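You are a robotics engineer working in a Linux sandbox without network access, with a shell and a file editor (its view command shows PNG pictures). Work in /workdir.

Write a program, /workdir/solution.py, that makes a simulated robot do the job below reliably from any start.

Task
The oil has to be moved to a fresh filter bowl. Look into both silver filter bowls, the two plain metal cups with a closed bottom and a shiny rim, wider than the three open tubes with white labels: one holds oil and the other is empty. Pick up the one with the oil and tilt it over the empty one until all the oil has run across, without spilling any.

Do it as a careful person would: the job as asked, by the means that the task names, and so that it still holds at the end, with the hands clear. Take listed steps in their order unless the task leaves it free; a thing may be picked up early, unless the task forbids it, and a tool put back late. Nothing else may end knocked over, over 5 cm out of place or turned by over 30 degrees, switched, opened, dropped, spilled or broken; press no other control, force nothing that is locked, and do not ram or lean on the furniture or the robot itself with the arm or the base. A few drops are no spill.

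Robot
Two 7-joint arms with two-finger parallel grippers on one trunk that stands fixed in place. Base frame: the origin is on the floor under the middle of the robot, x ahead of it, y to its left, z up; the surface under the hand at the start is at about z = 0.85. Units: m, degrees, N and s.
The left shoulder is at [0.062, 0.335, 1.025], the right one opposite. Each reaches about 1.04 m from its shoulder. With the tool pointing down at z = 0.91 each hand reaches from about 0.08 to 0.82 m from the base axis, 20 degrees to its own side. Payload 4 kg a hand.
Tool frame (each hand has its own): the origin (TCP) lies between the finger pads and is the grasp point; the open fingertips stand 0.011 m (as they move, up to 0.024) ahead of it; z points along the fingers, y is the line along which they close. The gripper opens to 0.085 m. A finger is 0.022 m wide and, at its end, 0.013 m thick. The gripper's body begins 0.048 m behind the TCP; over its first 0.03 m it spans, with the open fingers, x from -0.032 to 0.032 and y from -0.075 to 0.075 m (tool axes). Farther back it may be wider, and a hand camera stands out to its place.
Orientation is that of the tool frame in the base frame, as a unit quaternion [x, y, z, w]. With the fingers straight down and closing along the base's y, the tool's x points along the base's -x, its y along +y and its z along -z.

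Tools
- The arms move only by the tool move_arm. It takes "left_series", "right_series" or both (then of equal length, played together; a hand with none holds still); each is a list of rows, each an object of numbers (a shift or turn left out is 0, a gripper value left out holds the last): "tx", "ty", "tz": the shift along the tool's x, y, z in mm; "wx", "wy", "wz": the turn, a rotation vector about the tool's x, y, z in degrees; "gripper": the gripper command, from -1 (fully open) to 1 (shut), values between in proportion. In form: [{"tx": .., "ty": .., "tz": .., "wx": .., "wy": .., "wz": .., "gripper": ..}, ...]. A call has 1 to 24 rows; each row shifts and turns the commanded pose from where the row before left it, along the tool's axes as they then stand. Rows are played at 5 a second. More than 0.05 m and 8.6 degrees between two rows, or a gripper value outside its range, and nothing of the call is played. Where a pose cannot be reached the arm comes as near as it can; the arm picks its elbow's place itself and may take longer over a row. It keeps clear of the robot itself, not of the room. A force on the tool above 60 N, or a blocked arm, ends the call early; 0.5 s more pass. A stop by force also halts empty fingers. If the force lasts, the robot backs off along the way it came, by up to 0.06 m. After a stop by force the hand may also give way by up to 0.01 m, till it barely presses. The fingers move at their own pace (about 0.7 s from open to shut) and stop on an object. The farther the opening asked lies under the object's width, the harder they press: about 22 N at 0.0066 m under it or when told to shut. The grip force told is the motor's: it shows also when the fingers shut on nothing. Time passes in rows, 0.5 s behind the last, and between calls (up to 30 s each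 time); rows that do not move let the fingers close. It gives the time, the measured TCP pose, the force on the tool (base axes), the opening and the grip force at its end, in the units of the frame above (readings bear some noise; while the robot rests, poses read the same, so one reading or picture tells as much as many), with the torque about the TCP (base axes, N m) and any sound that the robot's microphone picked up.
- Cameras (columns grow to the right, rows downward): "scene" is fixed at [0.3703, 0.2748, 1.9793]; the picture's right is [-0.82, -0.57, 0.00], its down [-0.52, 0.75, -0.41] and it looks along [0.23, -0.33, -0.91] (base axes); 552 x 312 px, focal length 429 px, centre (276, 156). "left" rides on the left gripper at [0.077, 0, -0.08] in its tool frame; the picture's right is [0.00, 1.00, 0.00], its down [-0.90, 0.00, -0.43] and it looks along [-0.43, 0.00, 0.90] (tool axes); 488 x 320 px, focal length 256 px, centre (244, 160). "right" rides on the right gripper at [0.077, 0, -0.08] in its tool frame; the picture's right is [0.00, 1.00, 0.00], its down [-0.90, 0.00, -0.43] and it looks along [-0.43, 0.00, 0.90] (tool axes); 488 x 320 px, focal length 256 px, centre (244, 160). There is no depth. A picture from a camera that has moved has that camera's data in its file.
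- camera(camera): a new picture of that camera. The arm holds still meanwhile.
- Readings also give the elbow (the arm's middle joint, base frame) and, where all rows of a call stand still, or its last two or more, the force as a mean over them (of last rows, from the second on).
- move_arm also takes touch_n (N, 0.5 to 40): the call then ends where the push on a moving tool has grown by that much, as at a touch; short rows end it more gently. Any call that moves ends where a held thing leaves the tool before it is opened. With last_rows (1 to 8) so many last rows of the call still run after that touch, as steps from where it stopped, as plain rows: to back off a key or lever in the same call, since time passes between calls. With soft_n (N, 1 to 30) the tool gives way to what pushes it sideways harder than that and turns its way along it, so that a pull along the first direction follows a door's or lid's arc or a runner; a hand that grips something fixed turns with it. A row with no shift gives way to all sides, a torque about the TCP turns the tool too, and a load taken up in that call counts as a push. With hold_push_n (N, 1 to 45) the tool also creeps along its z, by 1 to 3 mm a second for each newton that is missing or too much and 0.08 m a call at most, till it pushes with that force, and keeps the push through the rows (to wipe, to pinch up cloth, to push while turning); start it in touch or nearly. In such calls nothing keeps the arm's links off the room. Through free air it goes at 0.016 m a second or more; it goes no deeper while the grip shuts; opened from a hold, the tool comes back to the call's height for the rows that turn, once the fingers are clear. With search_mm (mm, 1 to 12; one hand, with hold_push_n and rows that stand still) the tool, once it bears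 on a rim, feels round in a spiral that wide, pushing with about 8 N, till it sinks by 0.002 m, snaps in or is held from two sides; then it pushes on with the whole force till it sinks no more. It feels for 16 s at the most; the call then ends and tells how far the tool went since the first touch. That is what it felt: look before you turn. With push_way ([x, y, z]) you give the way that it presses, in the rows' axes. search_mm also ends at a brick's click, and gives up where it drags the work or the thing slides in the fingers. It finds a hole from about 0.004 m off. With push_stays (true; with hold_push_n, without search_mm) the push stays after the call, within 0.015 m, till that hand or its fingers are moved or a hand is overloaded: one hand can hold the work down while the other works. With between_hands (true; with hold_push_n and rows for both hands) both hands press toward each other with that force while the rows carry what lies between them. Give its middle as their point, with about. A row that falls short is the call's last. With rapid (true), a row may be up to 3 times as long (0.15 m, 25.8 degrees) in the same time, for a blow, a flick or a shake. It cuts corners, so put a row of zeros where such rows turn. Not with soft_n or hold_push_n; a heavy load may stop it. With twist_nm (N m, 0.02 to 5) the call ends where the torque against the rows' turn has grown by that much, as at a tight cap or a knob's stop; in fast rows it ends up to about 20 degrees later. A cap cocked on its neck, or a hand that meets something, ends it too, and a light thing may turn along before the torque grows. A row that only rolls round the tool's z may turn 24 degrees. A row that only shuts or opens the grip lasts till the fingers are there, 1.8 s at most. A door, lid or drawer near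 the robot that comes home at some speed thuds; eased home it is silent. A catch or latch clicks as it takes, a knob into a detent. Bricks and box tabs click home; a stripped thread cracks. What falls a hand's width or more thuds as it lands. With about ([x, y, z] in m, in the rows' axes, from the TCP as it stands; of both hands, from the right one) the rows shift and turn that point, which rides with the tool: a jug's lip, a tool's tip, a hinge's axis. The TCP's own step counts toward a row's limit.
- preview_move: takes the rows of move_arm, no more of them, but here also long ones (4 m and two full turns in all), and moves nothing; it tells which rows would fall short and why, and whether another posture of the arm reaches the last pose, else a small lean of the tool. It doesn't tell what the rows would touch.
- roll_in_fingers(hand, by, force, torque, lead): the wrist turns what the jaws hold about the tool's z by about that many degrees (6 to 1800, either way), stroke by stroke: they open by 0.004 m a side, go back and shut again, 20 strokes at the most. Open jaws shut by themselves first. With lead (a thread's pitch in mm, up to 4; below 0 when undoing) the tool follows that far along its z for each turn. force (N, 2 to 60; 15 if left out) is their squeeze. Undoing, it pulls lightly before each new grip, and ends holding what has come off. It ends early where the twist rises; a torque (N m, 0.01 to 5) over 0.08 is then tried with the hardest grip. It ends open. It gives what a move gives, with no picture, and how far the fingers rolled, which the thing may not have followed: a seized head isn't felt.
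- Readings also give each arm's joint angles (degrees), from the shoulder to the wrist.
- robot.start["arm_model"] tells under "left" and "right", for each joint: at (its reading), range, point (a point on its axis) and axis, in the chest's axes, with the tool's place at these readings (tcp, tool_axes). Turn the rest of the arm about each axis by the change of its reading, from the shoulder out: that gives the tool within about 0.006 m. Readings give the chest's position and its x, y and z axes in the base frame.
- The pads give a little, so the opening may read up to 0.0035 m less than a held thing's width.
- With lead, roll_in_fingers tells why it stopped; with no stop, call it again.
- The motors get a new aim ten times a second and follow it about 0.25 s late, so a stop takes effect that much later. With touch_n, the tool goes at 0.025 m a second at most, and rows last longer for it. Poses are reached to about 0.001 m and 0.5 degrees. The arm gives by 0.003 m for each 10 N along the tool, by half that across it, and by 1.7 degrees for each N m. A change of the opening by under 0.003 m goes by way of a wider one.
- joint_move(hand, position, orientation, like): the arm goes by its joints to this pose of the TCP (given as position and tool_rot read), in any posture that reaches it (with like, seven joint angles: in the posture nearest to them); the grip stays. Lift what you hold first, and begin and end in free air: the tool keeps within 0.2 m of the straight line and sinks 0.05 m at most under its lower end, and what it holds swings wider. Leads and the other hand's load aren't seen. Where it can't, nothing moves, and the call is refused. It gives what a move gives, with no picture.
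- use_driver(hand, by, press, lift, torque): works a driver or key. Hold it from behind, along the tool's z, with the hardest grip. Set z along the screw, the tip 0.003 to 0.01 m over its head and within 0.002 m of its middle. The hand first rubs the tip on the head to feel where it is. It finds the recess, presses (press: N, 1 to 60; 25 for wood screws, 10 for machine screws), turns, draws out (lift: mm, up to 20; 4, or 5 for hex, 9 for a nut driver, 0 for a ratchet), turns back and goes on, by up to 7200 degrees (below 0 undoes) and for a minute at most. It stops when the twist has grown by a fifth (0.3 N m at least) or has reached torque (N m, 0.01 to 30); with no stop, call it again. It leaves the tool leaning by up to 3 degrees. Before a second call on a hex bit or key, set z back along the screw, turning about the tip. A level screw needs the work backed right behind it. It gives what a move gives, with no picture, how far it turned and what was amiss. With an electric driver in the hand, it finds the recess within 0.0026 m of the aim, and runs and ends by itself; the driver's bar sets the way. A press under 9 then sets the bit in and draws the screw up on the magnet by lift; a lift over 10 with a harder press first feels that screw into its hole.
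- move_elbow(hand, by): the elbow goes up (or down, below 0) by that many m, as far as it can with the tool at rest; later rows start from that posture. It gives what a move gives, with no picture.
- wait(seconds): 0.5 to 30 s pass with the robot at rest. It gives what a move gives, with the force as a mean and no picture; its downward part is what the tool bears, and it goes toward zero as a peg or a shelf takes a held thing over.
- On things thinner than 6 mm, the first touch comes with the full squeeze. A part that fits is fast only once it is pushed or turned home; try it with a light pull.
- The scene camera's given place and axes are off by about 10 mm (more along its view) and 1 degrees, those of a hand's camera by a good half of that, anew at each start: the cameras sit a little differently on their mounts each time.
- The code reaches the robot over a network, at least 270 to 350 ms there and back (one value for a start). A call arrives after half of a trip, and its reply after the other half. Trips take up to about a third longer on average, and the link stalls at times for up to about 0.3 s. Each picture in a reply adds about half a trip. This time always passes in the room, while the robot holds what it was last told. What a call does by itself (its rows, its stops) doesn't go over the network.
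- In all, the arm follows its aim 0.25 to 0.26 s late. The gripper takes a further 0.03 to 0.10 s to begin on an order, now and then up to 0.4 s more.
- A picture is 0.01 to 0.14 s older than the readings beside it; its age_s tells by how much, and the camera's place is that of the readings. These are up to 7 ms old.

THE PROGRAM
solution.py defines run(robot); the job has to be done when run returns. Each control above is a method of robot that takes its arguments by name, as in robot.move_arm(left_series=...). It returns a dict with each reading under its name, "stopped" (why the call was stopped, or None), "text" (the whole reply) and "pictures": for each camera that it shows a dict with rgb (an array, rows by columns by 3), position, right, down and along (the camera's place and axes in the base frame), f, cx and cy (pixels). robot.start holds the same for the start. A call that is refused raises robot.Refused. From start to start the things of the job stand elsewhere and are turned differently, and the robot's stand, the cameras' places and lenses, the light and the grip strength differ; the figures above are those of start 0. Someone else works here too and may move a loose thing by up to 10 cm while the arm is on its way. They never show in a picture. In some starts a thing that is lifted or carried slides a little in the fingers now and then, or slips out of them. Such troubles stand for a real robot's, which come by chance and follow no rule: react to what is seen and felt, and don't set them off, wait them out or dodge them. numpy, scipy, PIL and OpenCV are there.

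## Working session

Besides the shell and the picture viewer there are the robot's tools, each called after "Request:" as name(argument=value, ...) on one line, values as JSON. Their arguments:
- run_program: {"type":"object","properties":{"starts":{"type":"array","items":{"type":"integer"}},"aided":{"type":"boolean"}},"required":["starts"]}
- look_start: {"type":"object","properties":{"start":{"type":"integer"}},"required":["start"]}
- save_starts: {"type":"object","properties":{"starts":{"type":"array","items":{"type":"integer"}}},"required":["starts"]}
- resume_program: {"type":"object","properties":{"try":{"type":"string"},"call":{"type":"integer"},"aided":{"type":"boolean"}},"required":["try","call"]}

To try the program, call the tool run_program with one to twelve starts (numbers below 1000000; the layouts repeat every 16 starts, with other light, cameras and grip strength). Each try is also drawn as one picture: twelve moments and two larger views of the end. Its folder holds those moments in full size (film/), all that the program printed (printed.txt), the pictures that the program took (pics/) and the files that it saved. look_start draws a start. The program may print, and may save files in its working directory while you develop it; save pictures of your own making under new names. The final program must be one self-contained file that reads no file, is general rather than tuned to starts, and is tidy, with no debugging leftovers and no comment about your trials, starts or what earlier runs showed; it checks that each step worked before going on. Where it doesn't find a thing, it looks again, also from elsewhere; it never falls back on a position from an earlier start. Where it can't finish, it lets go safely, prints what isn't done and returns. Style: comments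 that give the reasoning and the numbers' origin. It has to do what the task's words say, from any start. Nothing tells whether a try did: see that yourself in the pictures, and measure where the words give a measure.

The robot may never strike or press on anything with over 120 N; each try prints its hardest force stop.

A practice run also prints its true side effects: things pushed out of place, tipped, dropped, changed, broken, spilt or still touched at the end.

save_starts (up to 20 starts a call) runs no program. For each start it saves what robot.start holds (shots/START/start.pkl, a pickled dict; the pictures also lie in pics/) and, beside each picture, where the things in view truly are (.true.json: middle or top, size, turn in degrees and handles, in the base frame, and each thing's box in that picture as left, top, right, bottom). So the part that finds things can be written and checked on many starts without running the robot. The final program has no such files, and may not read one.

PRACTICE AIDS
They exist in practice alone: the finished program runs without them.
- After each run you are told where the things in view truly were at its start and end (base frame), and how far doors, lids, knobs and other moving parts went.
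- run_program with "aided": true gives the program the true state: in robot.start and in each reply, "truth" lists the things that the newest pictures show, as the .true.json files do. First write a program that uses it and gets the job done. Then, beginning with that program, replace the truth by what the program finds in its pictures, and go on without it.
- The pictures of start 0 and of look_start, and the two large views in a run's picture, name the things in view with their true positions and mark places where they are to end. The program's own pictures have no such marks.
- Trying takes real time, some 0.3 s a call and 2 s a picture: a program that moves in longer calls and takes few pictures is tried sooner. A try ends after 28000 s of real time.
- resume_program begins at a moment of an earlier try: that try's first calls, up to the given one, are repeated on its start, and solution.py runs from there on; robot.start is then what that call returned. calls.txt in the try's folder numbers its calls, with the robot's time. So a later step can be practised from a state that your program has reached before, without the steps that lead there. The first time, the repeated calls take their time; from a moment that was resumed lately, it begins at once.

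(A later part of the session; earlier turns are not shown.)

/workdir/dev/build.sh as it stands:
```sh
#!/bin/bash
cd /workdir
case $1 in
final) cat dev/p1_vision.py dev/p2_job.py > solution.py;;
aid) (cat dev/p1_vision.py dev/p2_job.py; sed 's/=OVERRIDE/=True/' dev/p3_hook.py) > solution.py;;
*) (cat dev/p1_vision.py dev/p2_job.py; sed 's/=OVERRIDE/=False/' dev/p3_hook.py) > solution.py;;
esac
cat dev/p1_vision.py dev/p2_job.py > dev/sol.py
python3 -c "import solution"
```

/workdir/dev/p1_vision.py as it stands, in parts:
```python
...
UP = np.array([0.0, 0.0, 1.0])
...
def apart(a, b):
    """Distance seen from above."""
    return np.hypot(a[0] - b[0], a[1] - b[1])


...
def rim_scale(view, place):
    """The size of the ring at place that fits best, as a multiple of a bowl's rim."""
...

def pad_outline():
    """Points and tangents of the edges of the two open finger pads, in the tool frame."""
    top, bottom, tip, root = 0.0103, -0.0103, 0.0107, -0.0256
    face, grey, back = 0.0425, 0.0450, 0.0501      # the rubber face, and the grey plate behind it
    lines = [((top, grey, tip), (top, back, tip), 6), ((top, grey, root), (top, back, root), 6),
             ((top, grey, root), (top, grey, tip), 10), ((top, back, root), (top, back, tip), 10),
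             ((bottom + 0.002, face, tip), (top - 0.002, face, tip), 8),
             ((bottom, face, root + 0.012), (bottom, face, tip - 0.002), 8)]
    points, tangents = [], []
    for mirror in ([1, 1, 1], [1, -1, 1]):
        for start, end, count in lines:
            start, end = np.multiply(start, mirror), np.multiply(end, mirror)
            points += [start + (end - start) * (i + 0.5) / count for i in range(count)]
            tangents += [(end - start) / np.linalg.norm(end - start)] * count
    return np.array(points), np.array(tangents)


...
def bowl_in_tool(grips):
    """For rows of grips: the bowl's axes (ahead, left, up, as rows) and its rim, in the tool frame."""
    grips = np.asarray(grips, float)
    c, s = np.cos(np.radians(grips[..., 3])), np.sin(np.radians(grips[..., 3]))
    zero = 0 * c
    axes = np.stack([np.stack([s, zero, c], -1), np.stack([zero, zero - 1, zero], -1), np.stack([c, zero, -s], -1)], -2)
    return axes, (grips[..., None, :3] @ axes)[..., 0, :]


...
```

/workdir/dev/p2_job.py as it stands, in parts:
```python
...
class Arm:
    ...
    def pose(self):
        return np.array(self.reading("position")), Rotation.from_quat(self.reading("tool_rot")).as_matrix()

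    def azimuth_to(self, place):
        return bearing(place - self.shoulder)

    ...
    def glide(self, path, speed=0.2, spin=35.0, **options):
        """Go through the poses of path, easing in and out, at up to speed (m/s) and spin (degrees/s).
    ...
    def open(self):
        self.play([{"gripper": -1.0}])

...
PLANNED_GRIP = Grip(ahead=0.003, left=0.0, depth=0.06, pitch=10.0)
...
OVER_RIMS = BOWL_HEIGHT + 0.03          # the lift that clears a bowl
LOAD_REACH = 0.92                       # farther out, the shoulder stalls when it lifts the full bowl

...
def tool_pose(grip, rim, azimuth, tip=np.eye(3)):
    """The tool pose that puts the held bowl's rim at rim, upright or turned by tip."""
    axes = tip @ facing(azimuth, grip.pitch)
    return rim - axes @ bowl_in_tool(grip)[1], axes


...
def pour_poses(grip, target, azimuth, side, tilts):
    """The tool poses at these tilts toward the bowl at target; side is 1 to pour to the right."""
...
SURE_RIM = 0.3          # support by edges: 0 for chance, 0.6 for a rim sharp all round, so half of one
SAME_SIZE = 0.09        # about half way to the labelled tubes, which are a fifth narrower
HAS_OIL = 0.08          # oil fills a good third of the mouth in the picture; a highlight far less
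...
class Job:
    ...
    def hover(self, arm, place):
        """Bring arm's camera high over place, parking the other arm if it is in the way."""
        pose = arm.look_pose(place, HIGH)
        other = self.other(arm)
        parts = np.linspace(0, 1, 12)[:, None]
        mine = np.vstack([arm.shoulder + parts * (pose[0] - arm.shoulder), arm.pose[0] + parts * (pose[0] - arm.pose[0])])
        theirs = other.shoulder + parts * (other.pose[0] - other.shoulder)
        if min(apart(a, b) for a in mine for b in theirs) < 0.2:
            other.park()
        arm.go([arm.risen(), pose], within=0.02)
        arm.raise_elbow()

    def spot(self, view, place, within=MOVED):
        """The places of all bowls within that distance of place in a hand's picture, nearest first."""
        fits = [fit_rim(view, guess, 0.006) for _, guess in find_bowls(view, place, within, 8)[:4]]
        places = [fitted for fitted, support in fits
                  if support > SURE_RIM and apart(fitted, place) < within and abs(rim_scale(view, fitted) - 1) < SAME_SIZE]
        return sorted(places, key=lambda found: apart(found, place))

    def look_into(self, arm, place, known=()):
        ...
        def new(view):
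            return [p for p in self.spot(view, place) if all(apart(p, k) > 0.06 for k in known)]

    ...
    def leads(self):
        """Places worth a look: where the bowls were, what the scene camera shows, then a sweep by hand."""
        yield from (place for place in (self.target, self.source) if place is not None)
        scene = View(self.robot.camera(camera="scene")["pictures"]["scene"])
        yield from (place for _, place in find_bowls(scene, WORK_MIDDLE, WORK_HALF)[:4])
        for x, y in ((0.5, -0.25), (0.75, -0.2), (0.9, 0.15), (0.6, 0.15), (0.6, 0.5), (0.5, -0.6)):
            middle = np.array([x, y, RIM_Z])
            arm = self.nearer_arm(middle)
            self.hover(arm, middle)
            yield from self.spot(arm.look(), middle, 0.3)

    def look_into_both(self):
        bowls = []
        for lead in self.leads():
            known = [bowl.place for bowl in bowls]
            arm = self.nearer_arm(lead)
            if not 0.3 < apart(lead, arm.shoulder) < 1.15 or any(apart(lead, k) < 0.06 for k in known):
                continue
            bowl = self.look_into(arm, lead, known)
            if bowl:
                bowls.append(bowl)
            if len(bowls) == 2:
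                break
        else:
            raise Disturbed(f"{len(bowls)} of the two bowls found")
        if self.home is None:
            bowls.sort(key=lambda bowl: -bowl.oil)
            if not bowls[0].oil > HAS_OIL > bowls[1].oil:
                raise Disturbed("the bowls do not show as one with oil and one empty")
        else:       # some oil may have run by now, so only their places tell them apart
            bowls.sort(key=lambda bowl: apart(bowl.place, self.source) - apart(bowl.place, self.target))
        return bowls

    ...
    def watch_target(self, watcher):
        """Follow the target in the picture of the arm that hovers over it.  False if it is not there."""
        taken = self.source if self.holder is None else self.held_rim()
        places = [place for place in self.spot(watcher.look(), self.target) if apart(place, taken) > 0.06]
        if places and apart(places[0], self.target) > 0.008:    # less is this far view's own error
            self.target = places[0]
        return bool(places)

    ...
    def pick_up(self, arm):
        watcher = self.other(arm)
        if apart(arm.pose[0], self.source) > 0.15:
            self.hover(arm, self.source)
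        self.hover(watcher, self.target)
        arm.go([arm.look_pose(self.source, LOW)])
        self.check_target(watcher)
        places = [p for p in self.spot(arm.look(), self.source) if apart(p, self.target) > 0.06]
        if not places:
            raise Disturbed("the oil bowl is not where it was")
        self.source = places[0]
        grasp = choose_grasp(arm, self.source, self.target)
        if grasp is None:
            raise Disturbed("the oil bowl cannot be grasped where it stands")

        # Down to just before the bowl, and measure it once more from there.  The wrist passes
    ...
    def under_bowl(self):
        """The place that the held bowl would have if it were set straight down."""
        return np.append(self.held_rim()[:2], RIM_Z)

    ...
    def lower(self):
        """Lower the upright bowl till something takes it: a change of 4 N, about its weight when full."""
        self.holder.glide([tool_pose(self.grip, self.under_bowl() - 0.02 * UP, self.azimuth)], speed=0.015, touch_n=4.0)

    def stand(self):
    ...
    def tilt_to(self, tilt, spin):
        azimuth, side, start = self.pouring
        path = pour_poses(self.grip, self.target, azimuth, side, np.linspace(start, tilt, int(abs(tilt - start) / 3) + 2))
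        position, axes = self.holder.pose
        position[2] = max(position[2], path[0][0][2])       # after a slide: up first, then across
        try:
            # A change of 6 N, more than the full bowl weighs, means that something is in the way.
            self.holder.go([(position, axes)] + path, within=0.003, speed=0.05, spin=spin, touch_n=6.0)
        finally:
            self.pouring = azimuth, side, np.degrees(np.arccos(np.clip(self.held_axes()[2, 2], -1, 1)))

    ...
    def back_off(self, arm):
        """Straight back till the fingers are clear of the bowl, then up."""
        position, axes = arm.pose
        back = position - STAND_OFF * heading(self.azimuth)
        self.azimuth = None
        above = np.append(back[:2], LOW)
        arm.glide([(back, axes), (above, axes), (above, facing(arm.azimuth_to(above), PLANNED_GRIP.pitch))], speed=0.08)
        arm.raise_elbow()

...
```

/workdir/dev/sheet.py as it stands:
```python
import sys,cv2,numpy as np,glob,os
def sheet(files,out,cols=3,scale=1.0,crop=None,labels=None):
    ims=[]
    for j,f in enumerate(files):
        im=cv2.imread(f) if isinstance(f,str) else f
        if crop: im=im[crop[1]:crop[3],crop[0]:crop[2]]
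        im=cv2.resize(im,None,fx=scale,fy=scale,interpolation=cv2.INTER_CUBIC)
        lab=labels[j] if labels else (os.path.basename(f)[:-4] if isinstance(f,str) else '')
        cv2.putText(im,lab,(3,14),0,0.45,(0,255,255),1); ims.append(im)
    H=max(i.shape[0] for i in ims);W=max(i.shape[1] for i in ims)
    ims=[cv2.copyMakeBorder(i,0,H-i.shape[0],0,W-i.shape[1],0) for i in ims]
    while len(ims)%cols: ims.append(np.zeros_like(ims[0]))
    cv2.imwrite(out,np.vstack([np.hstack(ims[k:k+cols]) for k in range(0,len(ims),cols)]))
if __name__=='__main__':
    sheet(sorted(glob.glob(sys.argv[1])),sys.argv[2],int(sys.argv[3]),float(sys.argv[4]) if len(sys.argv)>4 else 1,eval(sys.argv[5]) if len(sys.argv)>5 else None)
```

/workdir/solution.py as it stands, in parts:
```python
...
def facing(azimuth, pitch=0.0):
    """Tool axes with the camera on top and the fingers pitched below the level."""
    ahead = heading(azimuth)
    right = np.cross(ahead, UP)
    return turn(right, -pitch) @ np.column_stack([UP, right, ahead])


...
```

```bash
cd /workdir && cp dev/p2_job.py dev/p2_job_v4.py && python3 - <<'E'
def edit(path, pairs):
    s=open(path).read()
    for a,b in pairs:
        assert s.count(a)==1,(s.count(a),a)
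        s=s.replace(a,b)
    open(path,'w').write(s)
edit('dev/p2_job.py',[
("LOAD_REACH = 0.92                       # farther out, the shoulder stalls when it lifts the full bowl",
 "LOAD_REACH = 0.92                       # the last tenth of the reach: nearly straight, the arm lifts poorly"),
('''        for x, y in ((0.5, -0.25), (0.75, -0.2), (0.9, 0.15), (0.6, 0.15), (0.6, 0.5), (0.5, -0.6)):
''','''        # Six overlapping views, each searched for 0.3 around, cover the bench within the arms' reach.
        for x, y in ((0.5, -0.25), (0.75, -0.2), (0.9, 0.15), (0.6, 0.15), (0.6, 0.5), (0.5, -0.6)):
'''),
('''        mine = np.vstack([arm.shoulder + parts * (pose[0] - arm.shoulder), arm.pose[0] + parts * (pose[0] - arm.pose[0])])
''','''        mine = np.vstack([start + parts * (pose[0] - start) for start in (arm.shoulder, arm.pose[0])])
'''),
('''        if min(apart(a, b) for a in mine for b in theirs) < 0.2:
''','''        if min(apart(a, b) for a in mine for b in theirs) < 0.2:    # two half hands, and 0.05 between
'''),
('''        places = [fitted for fitted, support in fits
                  if support > SURE_RIM and apart(fitted, place) < within and abs(rim_scale(view, fitted) - 1) < SAME_SIZE]
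''','''        rims = [rim for rim, support in fits if support > SURE_RIM and apart(rim, place) < within]
        places = [rim for rim in rims if abs(rim_scale(view, rim) - 1) < SAME_SIZE]
'''),
("if all(apart(p, k) > 0.06 for k in known)]","if all(apart(p, k) > SAME_BOWL for k in known)]"),
("or any(apart(lead, k) < 0.06 for k in known):","or any(apart(lead, k) < SAME_BOWL for k in known):"),
("if apart(place, taken) > 0.06]","if apart(place, taken) > SAME_BOWL]"),
("if apart(p, self.target) > 0.06]","if apart(p, self.target) > SAME_BOWL]"),
('''SAME_SIZE = 0.09 ''','''SAME_BOWL = 0.06        # two bowls cannot stand nearer than 0.073, so nearer places are one
SAME_SIZE = 0.09 '''),
('''        self.holder.glide([tool_pose(self.grip, self.under_bowl() - 0.02 * UP, self.azimuth)], speed=0.015, touch_n=4.0)
''','''        below_bench = tool_pose(self.grip, self.under_bowl() - 0.02 * UP, self.azimuth)
        self.holder.glide([below_bench], speed=0.015, touch_n=4.0)
'''),
('''        path = pour_poses(self.grip, self.target, azimuth, side, np.linspace(start, tilt, int(abs(tilt - start) / 3) + 2))
''','''        tilts = np.linspace(start, tilt, int(abs(tilt - start) / 3) + 2)
        path = pour_poses(self.grip, self.target, azimuth, side, tilts)
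'''),
])
edit('dev/p1_vision.py',[
('''    axes = np.stack([np.stack([s, zero, c], -1), np.stack([zero, zero - 1, zero], -1), np.stack([c, zero, -s], -1)], -2)
''','''    axes = np.stack([np.stack(row, -1) for row in ([s, zero, c], [zero, zero - 1, zero], [c, zero, -s])], -2)
'''),
('''def pad_outline():
    """Points and tangents of the edges of the two open finger pads, in the tool frame."""
''','''def pad_outline():
    """Points and tangents of the edges of the two open finger pads, in the tool frame.

    The sizes are the gripper's given ones, refined in the hand camera's picture.
    """
'''),
])
E
bash dev/build.sh final; awk 'length>118{print FILENAME": "FNR": "length}' solution.py; wc solution.py; python3 -m pyflakes solution.py 2>&1 | head; grep -n -i -E "start [0-9]|trial|truth|debug|open\(" solution.py
```

```text
solution.py: 1085: 120
 1149  6614 53243 solution.py
python3.13: No module named pyflakes
554:    def open(self):
934:            arm.open()
1076:        arm.open()
```

```bash
cd /workdir && python3 - <<'E'
s=open('dev/p2_job.py').read()
a='''        arm.glide([(back, axes), (above, axes), (above, facing(arm.azimuth_to(above), PLANNED_GRIP.pitch))], speed=0.08)
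'''
b='''        in_line = facing(arm.azimuth_to(above), PLANNED_GRIP.pitch)
        arm.glide([(back, axes), (above, axes), (above, in_line)], speed=0.08)
'''
assert s.count(a)==1
open('dev/p2_job.py','w').write(s.replace(a,b))
E
bash dev/build.sh final; awk 'length>118{print FILENAME": "FNR": "length}' solution.py; md5sum solution.py; cp solution.py dev/final_v1.py
```

```text
f8dfa27391ff5705272cdb0f2db2fb84  solution.py
```

Request:
run_program(starts=[112,113,114,115,116,117,118,119,120,121,122,123])

```text
start 112: the program ran to its end; ended at 256 s after 109 calls; force stops 0; side effects: none; picture: runs/015_start112/film.png
truly, at the start (base frame, m): filter bowl middle [0.909, 0.235, 0.91], turned 160.0 degrees; filter bowl middle [0.506, -0.147, 0.91], turned -90.0 degrees
truly, at the end (base frame, m): filter bowl middle [0.909, 0.235, 0.91], turned 147.0 degrees; filter bowl middle [0.506, -0.147, 0.91], turned -90.0 degrees; metal sleeve middle [0.534, -0.442, 0.905], turned -123.0 degrees; filter housing middle [0.721, -0.346, 0.995], turned -131.0 degrees
truly, parts that move: ultrasonic bath power button slides from 0 (shut) to 2 (open) mm: -0 at the start, -0 to -0 on the way, -0 at the end; ultrasonic bath timer knob turns from 0 (shut) to 270 (open) degrees: 0 at the start, 0 to 0 on the way, 0 at the end; tare key slides from 0 (shut) to 2 (open) mm: -0 at the start, -0 to -0 on the way, -0 at the end
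poured 2.1 N of oil
gripping anew: the bowl has slid by 0.030 m
gripping anew: the bowl has slid by 0.017 m
done: the oil is in the fresh bowl, and the emptied bowl is back on the bench

start 113: the program ran to its end; ended at 175 s after 77 calls; force stops 0; side effects: none; picture: runs/015_start113/film.png
truly, at the start (base frame, m): filter bowl middle [0.753, 0.067, 0.91], turned -14.0 degrees; filter bowl middle [0.646, -0.103, 0.91], turned -90.0 degrees
truly, at the end (base frame, m): filter bowl middle [0.754, 0.067, 0.91], turned -21.0 degrees; filter bowl middle [0.646, -0.103, 0.91], turned -90.0 degrees; filter housing middle [0.757, -0.382, 0.995], turned -131.0 degrees
truly, parts that move: tare key slides from 0 (shut) to 2 (open) mm: -0 at the start, -0 to -0 on the way, -0 at the end
gripping anew: the bowl has slid by 0.025 m
poured 2.0 N of oil
done: the oil is in the fresh bowl, and the emptied bowl is back on the bench

start 114: the program ran to its end; ended at 242 s after 104 calls; force stops 0; side effects: none; picture: runs/015_start114/film.png
truly, at the start (base frame, m): filter bowl middle [0.916, 0.249, 0.91], turned 113.0 degrees; filter bowl middle [0.528, -0.11, 0.91], turned -115.0 degrees
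truly, at the end (base frame, m): filter bowl middle [0.917, 0.249, 0.91], turned 123.0 degrees; filter bowl middle [0.528, -0.11, 0.91], turned -115.0 degrees; sponge middle [0.905, -0.028, 0.866]
truly, parts that move: tare key slides from 0 (shut) to 2 (open) mm: -0 at the start, -0 to -0 on the way, -0 at the end
poured 1.9 N of oil
gripping anew: the bowl has slid by 0.019 m
gripping anew: the bowl has slid by 0.026 m
done: the oil is in the fresh bowl, and the emptied bowl is back on the bench

start 115: the program ran to its end; ended at 217 s after 84 calls; force stops 0; side effects: none; picture: runs/015_start115/film.png
truly, at the start (base frame, m): filter bowl middle [0.808, -0.035, 0.91], turned 4.0 degrees; filter bowl middle [0.478, -0.223, 0.91], turned -175.0 degrees
truly, at the end (base frame, m): filter bowl middle [0.808, -0.036, 0.91], turned 2.0 degrees; filter bowl middle [0.478, -0.223, 0.91], turned -175.0 degrees; sponge middle [0.904, -0.098, 0.866]; nut middle [1.026, -0.05, 0.868], turned -95.0 degrees; filter housing middle [0.721, -0.417, 0.995], turned -131.0 degrees
truly, parts that move: tare key slides from 0 (shut) to 2 (open) mm: -0 at the start, -0 to -0 on the way, -0 at the end
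poured 1.9 N of oil
done: the oil is in the fresh bowl, and the emptied bowl is back on the bench

start 116: the program ran to its end; ended at 210 s after 83 calls; force stops 0; side effects: none; picture: runs/015_start116/film.png
truly, at the start (base frame, m): filter bowl middle [0.629, -0.073, 0.91], turned 138.0 degrees; filter bowl middle [0.559, -0.366, 0.91], turned -64.0 degrees
truly, at the end (base frame, m): filter bowl middle [0.629, -0.073, 0.91], turned 139.0 degrees; filter bowl middle [0.559, -0.366, 0.91], turned -64.0 degrees
truly, parts that move: tare key slides from 0 (shut) to 2 (open) mm: -0 at the start, -0 to -0 on the way, -0 at the end
poured 1.9 N of oil
done: the oil is in the fresh bowl, and the emptied bowl is back on the bench

start 117: the program ran to its end; ended at 191 s after 74 calls; force stops 0; side effects: none; picture: runs/015_start117/film.png
truly, at the start (base frame, m): filter bowl middle [0.924, 0.091, 0.91], turned -133.0 degrees; filter bowl middle [0.775, 0.0, 0.91], turned 26.0 degrees
truly, at the end (base frame, m): filter bowl middle [0.926, 0.093, 0.91], turned -133.0 degrees; filter bowl middle [0.775, 0.0, 0.91], turned 26.0 degrees; sponge middle [0.977, -0.029, 0.866]; metal sleeve middle [0.583, -0.548, 0.905], turned -133.0 degrees; scouring pad middle [0.453, -0.601, 0.855]; nut middle [1.098, 0.019, 0.868], turned -95.0 degrees; metal sleeve middle [0.605, -0.442, 0.905], turned -123.0 degrees; nut middle [1.125, 0.046, 0.868], turned -135.0 degrees; steel parts dish middle [1.118, 0.028, 0.871], turned -135.0 degrees
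truly, parts that move: tare key slides from 0 (shut) to 2 (open) mm: -0 at the start, -0 to -0 on the way, -0 at the end; ultrasonic bath power button slides from 0 (shut) to 2 (open) mm: -0 at the start, -0 to -0 on the way, -0 at the end
poured 1.8 N of oil
done: the oil is in the fresh bowl, and the emptied bowl is back on the bench

start 118: the program ran to its end; ended at 196 s after 78 calls; force stops 0; side effects: none; picture: runs/015_start118/film.png
truly, at the start (base frame, m): filter bowl middle [0.924, 0.098, 0.91], turned 1.0 degrees; filter bowl middle [0.688, 0.006, 0.91], turned 104.0 degrees
truly, at the end (base frame, m): filter bowl middle [0.925, 0.1, 0.91], turned 1.0 degrees; sponge middle [0.977, -0.07, 0.866]; metal sleeve middle [0.583, -0.548, 0.905], turned -133.0 degrees; scouring pad middle [0.453, -0.601, 0.855]; metal sleeve middle [0.605, -0.442, 0.905], turned -123.0 degrees; nut middle [1.098, -0.022, 0.868], turned -95.0 degrees
truly, parts that move: tare key slides from 0 (shut) to 2 (open) mm: -0 at the start, -0 to -0 on the way, -0 at the end; ultrasonic bath power button slides from 0 (shut) to 2 (open) mm: -0 at the start, -0 to -0 on the way, -0 at the end
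poured 1.8 N of oil
done: the oil is in the fresh bowl, and the emptied bowl is back on the bench

start 119: the program ran to its end; ended at 186 s after 77 calls; force stops 0; side effects: none; picture: runs/015_start119/film.png
truly, at the start (base frame, m): filter bowl middle [0.856, 0.229, 0.91], turned -134.0 degrees; filter bowl middle [0.786, -0.084, 0.91], turned -11.0 degrees
truly, at the end (base frame, m): filter bowl middle [0.857, 0.23, 0.91], turned -136.0 degrees; filter bowl middle [0.786, -0.084, 0.91], turned -11.0 degrees; filter housing middle [0.757, -0.382, 0.995], turned -131.0 degrees; sponge middle [0.933, -0.056, 0.866]
truly, parts that move: tare key slides from 0 (shut) to 2 (open) mm: -0 at the start, -0 to -0 on the way, -0 at the end
poured 1.7 N of oil
done: the oil is in the fresh bowl, and the emptied bowl is back on the bench

start 120: the program ran to its end; ended at 187 s after 75 calls; force stops 0; side effects: none; picture: runs/015_start120/film.png
truly, at the start (base frame, m): filter bowl middle [0.781, 0.098, 0.91], turned 35.0 degrees; filter bowl middle [0.559, -0.072, 0.91], turned -53.0 degrees
truly, at the end (base frame, m): filter bowl middle [0.783, 0.098, 0.91], turned 34.0 degrees; filter bowl middle [0.559, -0.072, 0.91], turned -53.0 degrees; sponge middle [0.912, -0.035, 0.866]
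truly, parts that move: tare key slides from 0 (shut) to 2 (open) mm: -0 at the start, -0 to -0 on the way, -0 at the end
poured 2.0 N of oil
done: the oil is in the fresh bowl, and the emptied bowl is back on the bench

start 121: the program ran to its end; ended at 210 s after 82 calls; force stops 0; side effects: none; picture: runs/015_start121/film.png
truly, at the start (base frame, m): filter bowl middle [0.919, 0.182, 0.91], turned -31.0 degrees; filter bowl middle [0.57, -0.116, 0.91], turned 22.0 degrees
truly, at the end (base frame, m): filter bowl middle [0.918, 0.181, 0.91], turned -32.0 degrees; filter bowl middle [0.57, -0.116, 0.91], turned 22.0 degrees; sponge middle [0.917, -0.04, 0.866]; nut middle [1.039, 0.008, 0.868], turned -95.0 degrees; nut middle [1.066, 0.035, 0.868], turned -135.0 degrees; filter housing middle [0.757, -0.382, 0.995], turned -131.0 degrees; steel parts dish middle [1.059, 0.016, 0.871], turned -135.0 degrees; nut middle [1.066, 0.007, 0.868], turned -115.0 degrees
truly, parts that move: tare key slides from 0 (shut) to 2 (open) mm: -0 at the start, -0 to -0 on the way, -0 at the end
poured 1.8 N of oil
done: the oil is in the fresh bowl, and the emptied bowl is back on the bench

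start 122: the program ran to its end; ended at 207 s after 88 calls; force stops 0; side effects: none; picture: runs/015_start122/film.png
truly, at the start (base frame, m): filter bowl middle [0.795, 0.212, 0.91], turned 35.0 degrees; filter bowl middle [0.536, -0.042, 0.91], turned -134.0 degrees
truly, at the end (base frame, m): filter bowl middle [0.796, 0.212, 0.91], turned 42.0 degrees; filter bowl middle [0.536, -0.042, 0.91], turned -134.0 degrees; sponge middle [0.856, 0.021, 0.866]
truly, parts that move: sander trigger turns from 0 (shut) to 6 (open) degrees: -0 at the start, -0 to -0 on the way, -0 at the end; clamp switch turns from -40 (shut) to 40 (open) degrees: -40 at the start, -40 to -40 on the way, -40 at the end; tare key slides from 0 (shut) to 2 (open) mm: -0 at the start, -0 to -0 on the way, -0 at the end
gripping anew: the bowl has slid by 0.025 m
poured 1.8 N of oil
done: the oil is in the fresh bowl, and the emptied bowl is back on the bench

start 123: the program ran to its end; ended at 195 s after 77 calls; force stops 0; side effects: none; picture: runs/015_start123/film.png
truly, at the start (base frame, m): filter bowl middle [0.951, 0.241, 0.91], turned -146.0 degrees; filter bowl middle [0.668, -0.018, 0.91], turned -39.0 degrees
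truly, at the end (base frame, m): filter bowl middle [0.953, 0.241, 0.91], turned -147.0 degrees; filter bowl middle [0.668, -0.018, 0.91], turned -39.0 degrees; filter housing middle [0.721, -0.346, 0.995], turned -131.0 degrees
truly, parts that move: sander trigger turns from 0 (shut) to 6 (open) degrees: -0 at the start, -0 to -0 on the way, -0 at the end; ultrasonic bath power button slides from 0 (shut) to 2 (open) mm: -0 at the start, -0 to -0 on the way, -0 at the end; ultrasonic bath timer knob turns from 0 (shut) to 270 (open) degrees: 0 at the start, 0 to 0 on the way, 0 at the end; tare key slides from 0 (shut) to 2 (open) mm: -0 at the start, -0 to -0 on the way, -0 at the end
poured 1.9 N of oil
done: the oil is in the fresh bowl, and the emptied bowl is back on the bench
```

View /workdir/runs/015_start112/film.png

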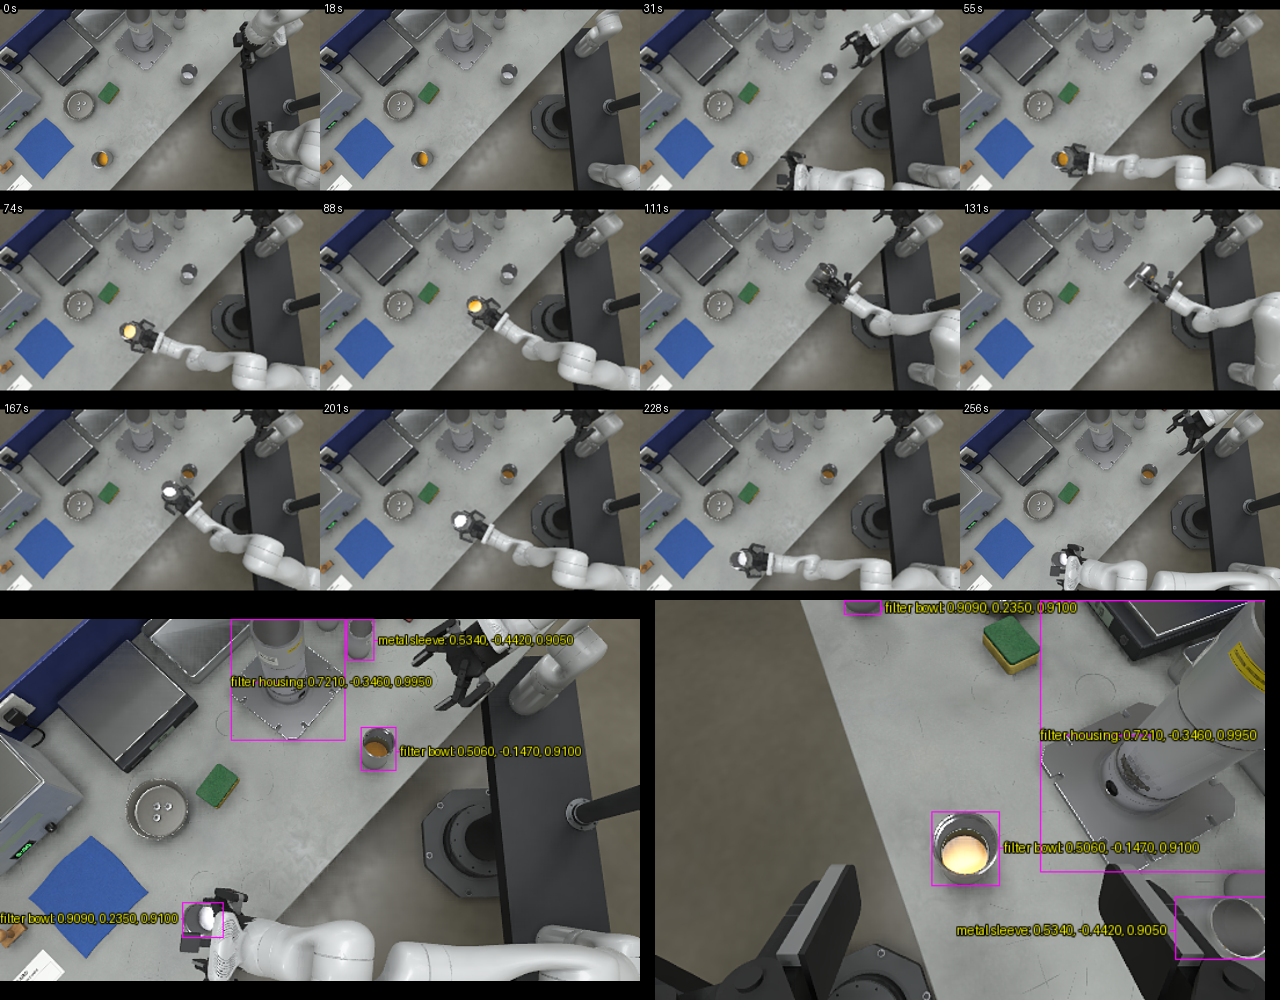

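```bash
cd /workdir && ls runs/015_start112/pics | tail -12; tail -22 runs/015_start112/calls.txt | cut -c1-160; cat runs/015_start112/pics/$(ls runs/015_start112/pics | grep json | tail -1)
```

```text
119_left.json
119_left.png
122_left.json
122_left.png
127_right.json
127_right.png
129_right.json
129_right.png
131_left.json
131_left.png
133_left.json
133_left.png
88 209.4 s move_arm
89 209.7 s camera
90 215.5 s move_arm
91 215.8 s camera
92 221.6 s move_arm
93 222.0 s camera
94 227.0 s move_arm
95 227.4 s camera
96 231.8 s move_arm
97 232.1 s camera
98 234.9 s move_arm
99 239.1 s move_arm
100 240.6 s move_arm
101 240.9 s camera
102 243.7 s move_arm
103 244.0 s camera
104 248.1 s move_arm
105 248.5 s camera
106 251.2 s move_arm
107 251.6 s camera
108 254.1 s move_arm
109 256.1 s move_arm
{"position": [0.8364, 0.2427, 1.1698], "right": [-0.1222, -0.9925, -0.0041], "down": [-0.9359, 0.1166, -0.3324], "along": [0.3303, -0.0368, -0.9431], "f": 256.3, "cx": 244.0, "cy": 160.0, "age_s": 0.024}
```

```bash
cd /workdir && cat > dev/ends.py <<'E'
import sys,glob,os,cv2; sys.path.insert(0,'/workdir/dev')
from sheet import sheet
ims=[];lab=[]
for d in sorted(glob.glob(f'/workdir/runs/{sys.argv[1]}*')):
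    P=sorted(glob.glob(d+'/pics/*.png'))
    for f,n in ((P[-3],'new'),(P[-1],'old')):
        ims.append(cv2.imread(f)[20:260,114:374]); lab.append(d.split('start')[-1]+' '+n)
sheet(ims,'/tmp/a.png',6,1.15,labels=lab)
E
python3 dev/ends.py 015_
```

```text
(no output)
```

View /tmp/a.png

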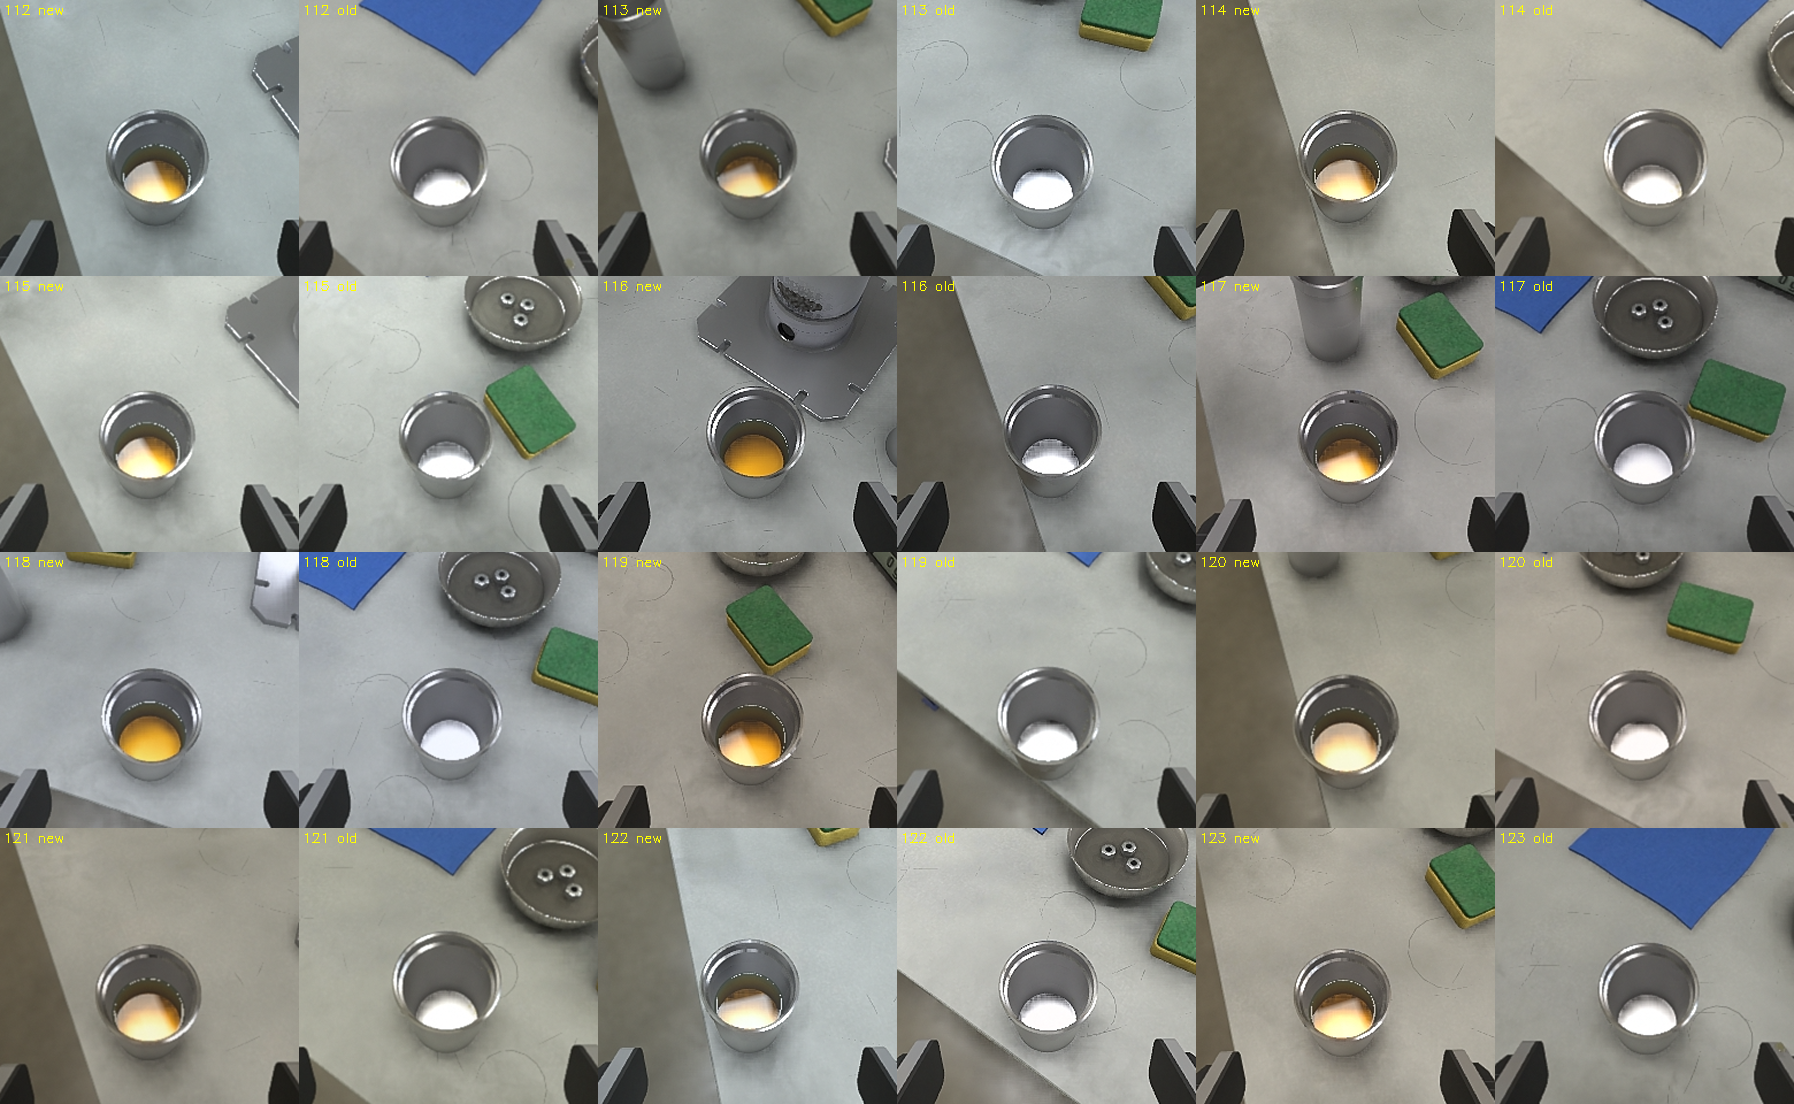

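Request:
run_program(starts=[124,125,126,127,5004,5005,5006,5007,70000,70001,70002,70003])

```text
start 124: the program ran to its end; ended at 193 s after 80 calls; force stops 0; side effects: none; picture: runs/016_start124/film.png
truly, at the start (base frame, m): filter bowl middle [0.691, 0.122, 0.91], turned 135.0 degrees; filter bowl middle [0.431, -0.159, 0.91], turned 29.0 degrees
truly, at the end (base frame, m): filter bowl middle [0.693, 0.124, 0.91], turned 135.0 degrees; filter bowl middle [0.431, -0.159, 0.91], turned 29.0 degrees; metal sleeve middle [0.534, -0.442, 0.905], turned -123.0 degrees
truly, parts that move: sander trigger turns from 0 (shut) to 6 (open) degrees: -0 at the start, -0 to -0 on the way, -0 at the end
poured 1.9 N of oil
done: the oil is in the fresh bowl, and the emptied bowl is back on the bench

start 125: the program ran to its end; ended at 170 s after 69 calls; force stops 0; side effects: none; picture: runs/016_start125/film.png
truly, at the start (base frame, m): filter bowl middle [0.702, 0.047, 0.91], turned 166.0 degrees; filter bowl middle [0.61, -0.122, 0.91], turned -104.0 degrees
truly, at the end (base frame, m): filter bowl middle [0.702, 0.048, 0.91], turned 165.0 degrees; filter bowl middle [0.61, -0.122, 0.91], turned -104.0 degrees; filter housing middle [0.792, -0.346, 0.995], turned -131.0 degrees; metal sleeve middle [0.605, -0.442, 0.905], turned -123.0 degrees
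truly, parts that move: tare key slides from 0 (shut) to 2 (open) mm: -0 at the start, -0 to -0 on the way, -0 at the end
poured 2.0 N of oil
done: the oil is in the fresh bowl, and the emptied bowl is back on the bench

start 126: the program ran to its end; ended at 215 s after 85 calls; force stops 0; side effects: none; picture: runs/016_start126/film.png
truly, at the start (base frame, m): filter bowl middle [0.996, 0.057, 0.91], turned -44.0 degrees; filter bowl middle [0.564, -0.192, 0.91], turned 155.0 degrees
truly, at the end (base frame, m): filter bowl middle [0.996, 0.058, 0.91], turned -44.0 degrees; filter bowl middle [0.564, -0.192, 0.91], turned 155.0 degrees; metal sleeve middle [0.64, -0.477, 0.905], turned -123.0 degrees; sponge middle [1.013, -0.104, 0.866]
truly, parts that move: tare key slides from 0 (shut) to 2 (open) mm: -0 at the start, -0 to -0 on the way, -0 at the end; ultrasonic bath power button slides from 0 (shut) to 2 (open) mm: -0 at the start, -0 to -0 on the way, -0 at the end; ultrasonic bath timer knob turns from 0 (shut) to 270 (open) degrees: 0 at the start, 0 to 0 on the way, 0 at the end
poured 1.7 N of oil
done: the oil is in the fresh bowl, and the emptied bowl is back on the bench

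start 127: the program ran to its end; ended at 230 s after 97 calls; force stops 0; side effects: none; picture: runs/016_start127/film.png
truly, at the start (base frame, m): filter bowl middle [0.933, 0.193, 0.91], turned -151.0 degrees; filter bowl middle [0.501, -0.107, 0.91], turned -66.0 degrees
truly, at the end (base frame, m): filter bowl middle [0.933, 0.191, 0.91], turned -164.0 degrees; filter bowl middle [0.501, -0.107, 0.91], turned -66.0 degrees; nut middle [1.007, 0.04, 0.868], turned -95.0 degrees; sponge middle [0.885, -0.008, 0.866]; nut middle [1.034, 0.067, 0.868], turned -135.0 degrees; steel parts dish middle [1.027, 0.048, 0.871], turned -135.0 degrees; nut middle [1.034, 0.039, 0.868], turned -115.0 degrees; metal sleeve middle [0.534, -0.442, 0.905], turned -123.0 degrees; filter housing middle [0.721, -0.346, 0.995], turned -131.0 degrees
truly, parts that move: tare key slides from 0 (shut) to 2 (open) mm: -0 at the start, -0 to -0 on the way, -0 at the end; ultrasonic bath power button slides from 0 (shut) to 2 (open) mm: -0 at the start, -0 to -0 on the way, -0 at the end; ultrasonic bath timer knob turns from 0 (shut) to 270 (open) degrees: 0 at the start, 0 to 0 on the way, 0 at the end
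poured 2.0 N of oil
gripping anew: the bowl has slid by 0.023 m
done: the oil is in the fresh bowl, and the emptied bowl is back on the bench

start 5004: the program ran to its end; ended at 203 s after 80 calls; force stops 0; side effects: none; picture: runs/016_start5004/film.png
truly, at the start (base frame, m): filter bowl middle [0.691, 0.122, 0.91], turned 135.0 degrees; filter bowl middle [0.431, -0.159, 0.91], turned 29.0 degrees
truly, at the end (base frame, m): filter bowl middle [0.693, 0.124, 0.91], turned 135.0 degrees; filter bowl middle [0.431, -0.159, 0.91], turned 29.0 degrees; metal sleeve middle [0.534, -0.442, 0.905], turned -123.0 degrees
poured 1.7 N of oil
done: the oil is in the fresh bowl, and the emptied bowl is back on the bench

start 5005: the program ran to its end; ended at 168 s after 69 calls; force stops 0; side effects: none; picture: runs/016_start5005/film.png
truly, at the start (base frame, m): filter bowl middle [0.702, 0.047, 0.91], turned 166.0 degrees; filter bowl middle [0.61, -0.122, 0.91], turned -104.0 degrees
truly, at the end (base frame, m): filter bowl middle [0.702, 0.048, 0.91], turned 165.0 degrees; filter bowl middle [0.61, -0.122, 0.91], turned -104.0 degrees; filter housing middle [0.792, -0.346, 0.995], turned -131.0 degrees; metal sleeve middle [0.605, -0.442, 0.905], turned -123.0 degrees
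truly, parts that move: tare key slides from 0 (shut) to 2 (open) mm: -0 at the start, -0 to -0 on the way, -0 at the end
poured 2.0 N of oil
done: the oil is in the fresh bowl, and the emptied bowl is back on the bench

start 5006: the program ran to its end; ended at 210 s after 85 calls; force stops 0; side effects: none; picture: runs/016_start5006/film.png
truly, at the start (base frame, m): filter bowl middle [0.996, 0.057, 0.91], turned -44.0 degrees; filter bowl middle [0.564, -0.192, 0.91], turned 155.0 degrees
truly, at the end (base frame, m): filter bowl middle [0.998, 0.059, 0.91], turned -44.0 degrees; filter bowl middle [0.564, -0.192, 0.91], turned 155.0 degrees; metal sleeve middle [0.64, -0.477, 0.905], turned -123.0 degrees; sponge middle [1.013, -0.104, 0.866]
truly, parts that move: tare key slides from 0 (shut) to 2 (open) mm: -0 at the start, -0 to -0 on the way, -0 at the end; ultrasonic bath power button slides from 0 (shut) to 2 (open) mm: -0 at the start, -0 to -0 on the way, -0 at the end; ultrasonic bath timer knob turns from 0 (shut) to 270 (open) degrees: 0 at the start, 0 to 0 on the way, 0 at the end
poured 1.7 N of oil
done: the oil is in the fresh bowl, and the emptied bowl is back on the bench

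start 5007: the program ran to its end; ended at 214 s after 87 calls; force stops 0; side effects: none; picture: runs/016_start5007/film.png
truly, at the start (base frame, m): filter bowl middle [0.933, 0.192, 0.91], turned -151.0 degrees; filter bowl middle [0.501, -0.107, 0.91], turned -66.0 degrees
truly, at the end (base frame, m): filter bowl middle [0.934, 0.195, 0.91], turned -151.0 degrees; filter bowl middle [0.501, -0.107, 0.91], turned -66.0 degrees; sponge middle [0.885, -0.008, 0.866]; nut middle [1.007, 0.04, 0.868], turned -95.0 degrees; nut middle [1.034, 0.066, 0.868], turned -135.0 degrees; steel parts dish middle [1.027, 0.048, 0.871], turned -135.0 degrees; nut middle [1.034, 0.039, 0.868], turned -115.0 degrees; metal sleeve middle [0.534, -0.442, 0.905], turned -123.0 degrees; filter housing middle [0.721, -0.346, 0.995], turned -131.0 degrees
truly, parts that move: ultrasonic bath power button slides from 0 (shut) to 2 (open) mm: -0 at the start, -0 to -0 on the way, -0 at the end; ultrasonic bath timer knob turns from 0 (shut) to 270 (open) degrees: 0 at the start, 0 to 0 on the way, 0 at the end; tare key slides from 0 (shut) to 2 (open) mm: -0 at the start, -0 to -0 on the way, -0 at the end
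poured 1.8 N of oil
done: the oil is in the fresh bowl, and the emptied bowl is back on the bench

start 70000: the program ran to its end; ended at 227 s after 89 calls; force stops 0; side effects: none; picture: runs/016_start70000/film.png
truly, at the start (base frame, m): filter bowl middle [0.909, 0.235, 0.91], turned 160.0 degrees; filter bowl middle [0.506, -0.147, 0.91], turned -90.0 degrees
truly, at the end (base frame, m): filter bowl middle [0.91, 0.234, 0.91], turned 150.0 degrees; filter bowl middle [0.506, -0.147, 0.91], turned -90.0 degrees; metal sleeve middle [0.534, -0.442, 0.905], turned -123.0 degrees; filter housing middle [0.721, -0.346, 0.995], turned -131.0 degrees
truly, parts that move: ultrasonic bath power button slides from 0 (shut) to 2 (open) mm: -0 at the start, -0 to -0 on the way, -0 at the end; ultrasonic bath timer knob turns from 0 (shut) to 270 (open) degrees: 0 at the start, 0 to 0 on the way, 0 at the end; tare key slides from 0 (shut) to 2 (open) mm: -0 at the start, -0 to -0 on the way, -0 at the end
poured 1.7 N of oil
done: the oil is in the fresh bowl, and the emptied bowl is back on the bench

start 70001: the program ran to its end; ended at 174 s after 69 calls; force stops 0; side effects: none; picture: runs/016_start70001/film.png
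truly, at the start (base frame, m): filter bowl middle [0.753, 0.067, 0.91], turned -14.0 degrees; filter bowl middle [0.646, -0.103, 0.91], turned -90.0 degrees
truly, at the end (base frame, m): filter bowl middle [0.756, 0.067, 0.91], turned -15.0 degrees; filter bowl middle [0.646, -0.103, 0.91], turned -90.0 degrees; filter housing middle [0.757, -0.382, 0.995], turned -131.0 degrees
truly, parts that move: tare key slides from 0 (shut) to 2 (open) mm: -0 at the start, -0 to -0 on the way, -0 at the end
poured 1.7 N of oil
done: the oil is in the fresh bowl, and the emptied bowl is back on the bench

start 70002: the program ran to its end; ended at 214 s after 88 calls; force stops 0; side effects: none; picture: runs/016_start70002/film.png
truly, at the start (base frame, m): filter bowl middle [0.916, 0.249, 0.91], turned 113.0 degrees; filter bowl middle [0.528, -0.11, 0.91], turned -115.0 degrees
truly, at the end (base frame, m): filter bowl middle [0.916, 0.249, 0.91], turned 123.0 degrees; filter bowl middle [0.528, -0.11, 0.91], turned -115.0 degrees; sponge middle [0.905, -0.028, 0.866]; nut middle [1.054, 0.047, 0.868], turned -135.0 degrees
truly, parts that move: tare key slides from 0 (shut) to 2 (open) mm: -0 at the start, -0 to -0 on the way, -0 at the end
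poured 1.8 N of oil
done: the oil is in the fresh bowl, and the emptied bowl is back on the bench

start 70003: the program ran to its end; ended at 205 s after 81 calls; force stops 0; side effects: none; picture: runs/016_start70003/film.png
truly, at the start (base frame, m): filter bowl middle [0.808, -0.035, 0.91], turned 4.0 degrees; filter bowl middle [0.478, -0.223, 0.91], turned -175.0 degrees; metal sleeve middle [0.534, -0.513, 0.905], turned -123.0 degrees
truly, at the end (base frame, m): filter bowl middle [0.81, -0.035, 0.91], turned 4.0 degrees; filter bowl middle [0.478, -0.223, 0.91], turned -175.0 degrees; sponge middle [0.904, -0.098, 0.866]; nut middle [1.026, -0.05, 0.868], turned -95.0 degrees; filter housing middle [0.721, -0.417, 0.995], turned -131.0 degrees
truly, parts that move: tare key slides from 0 (shut) to 2 (open) mm: -0 at the start, -0 to -0 on the way, -0 at the end
poured 2.0 N of oil
done: the oil is in the fresh bowl, and the emptied bowl is back on the bench
```

```bash
cd /workdir && python3 dev/ends.py 016_
```

```text
(no output)
```

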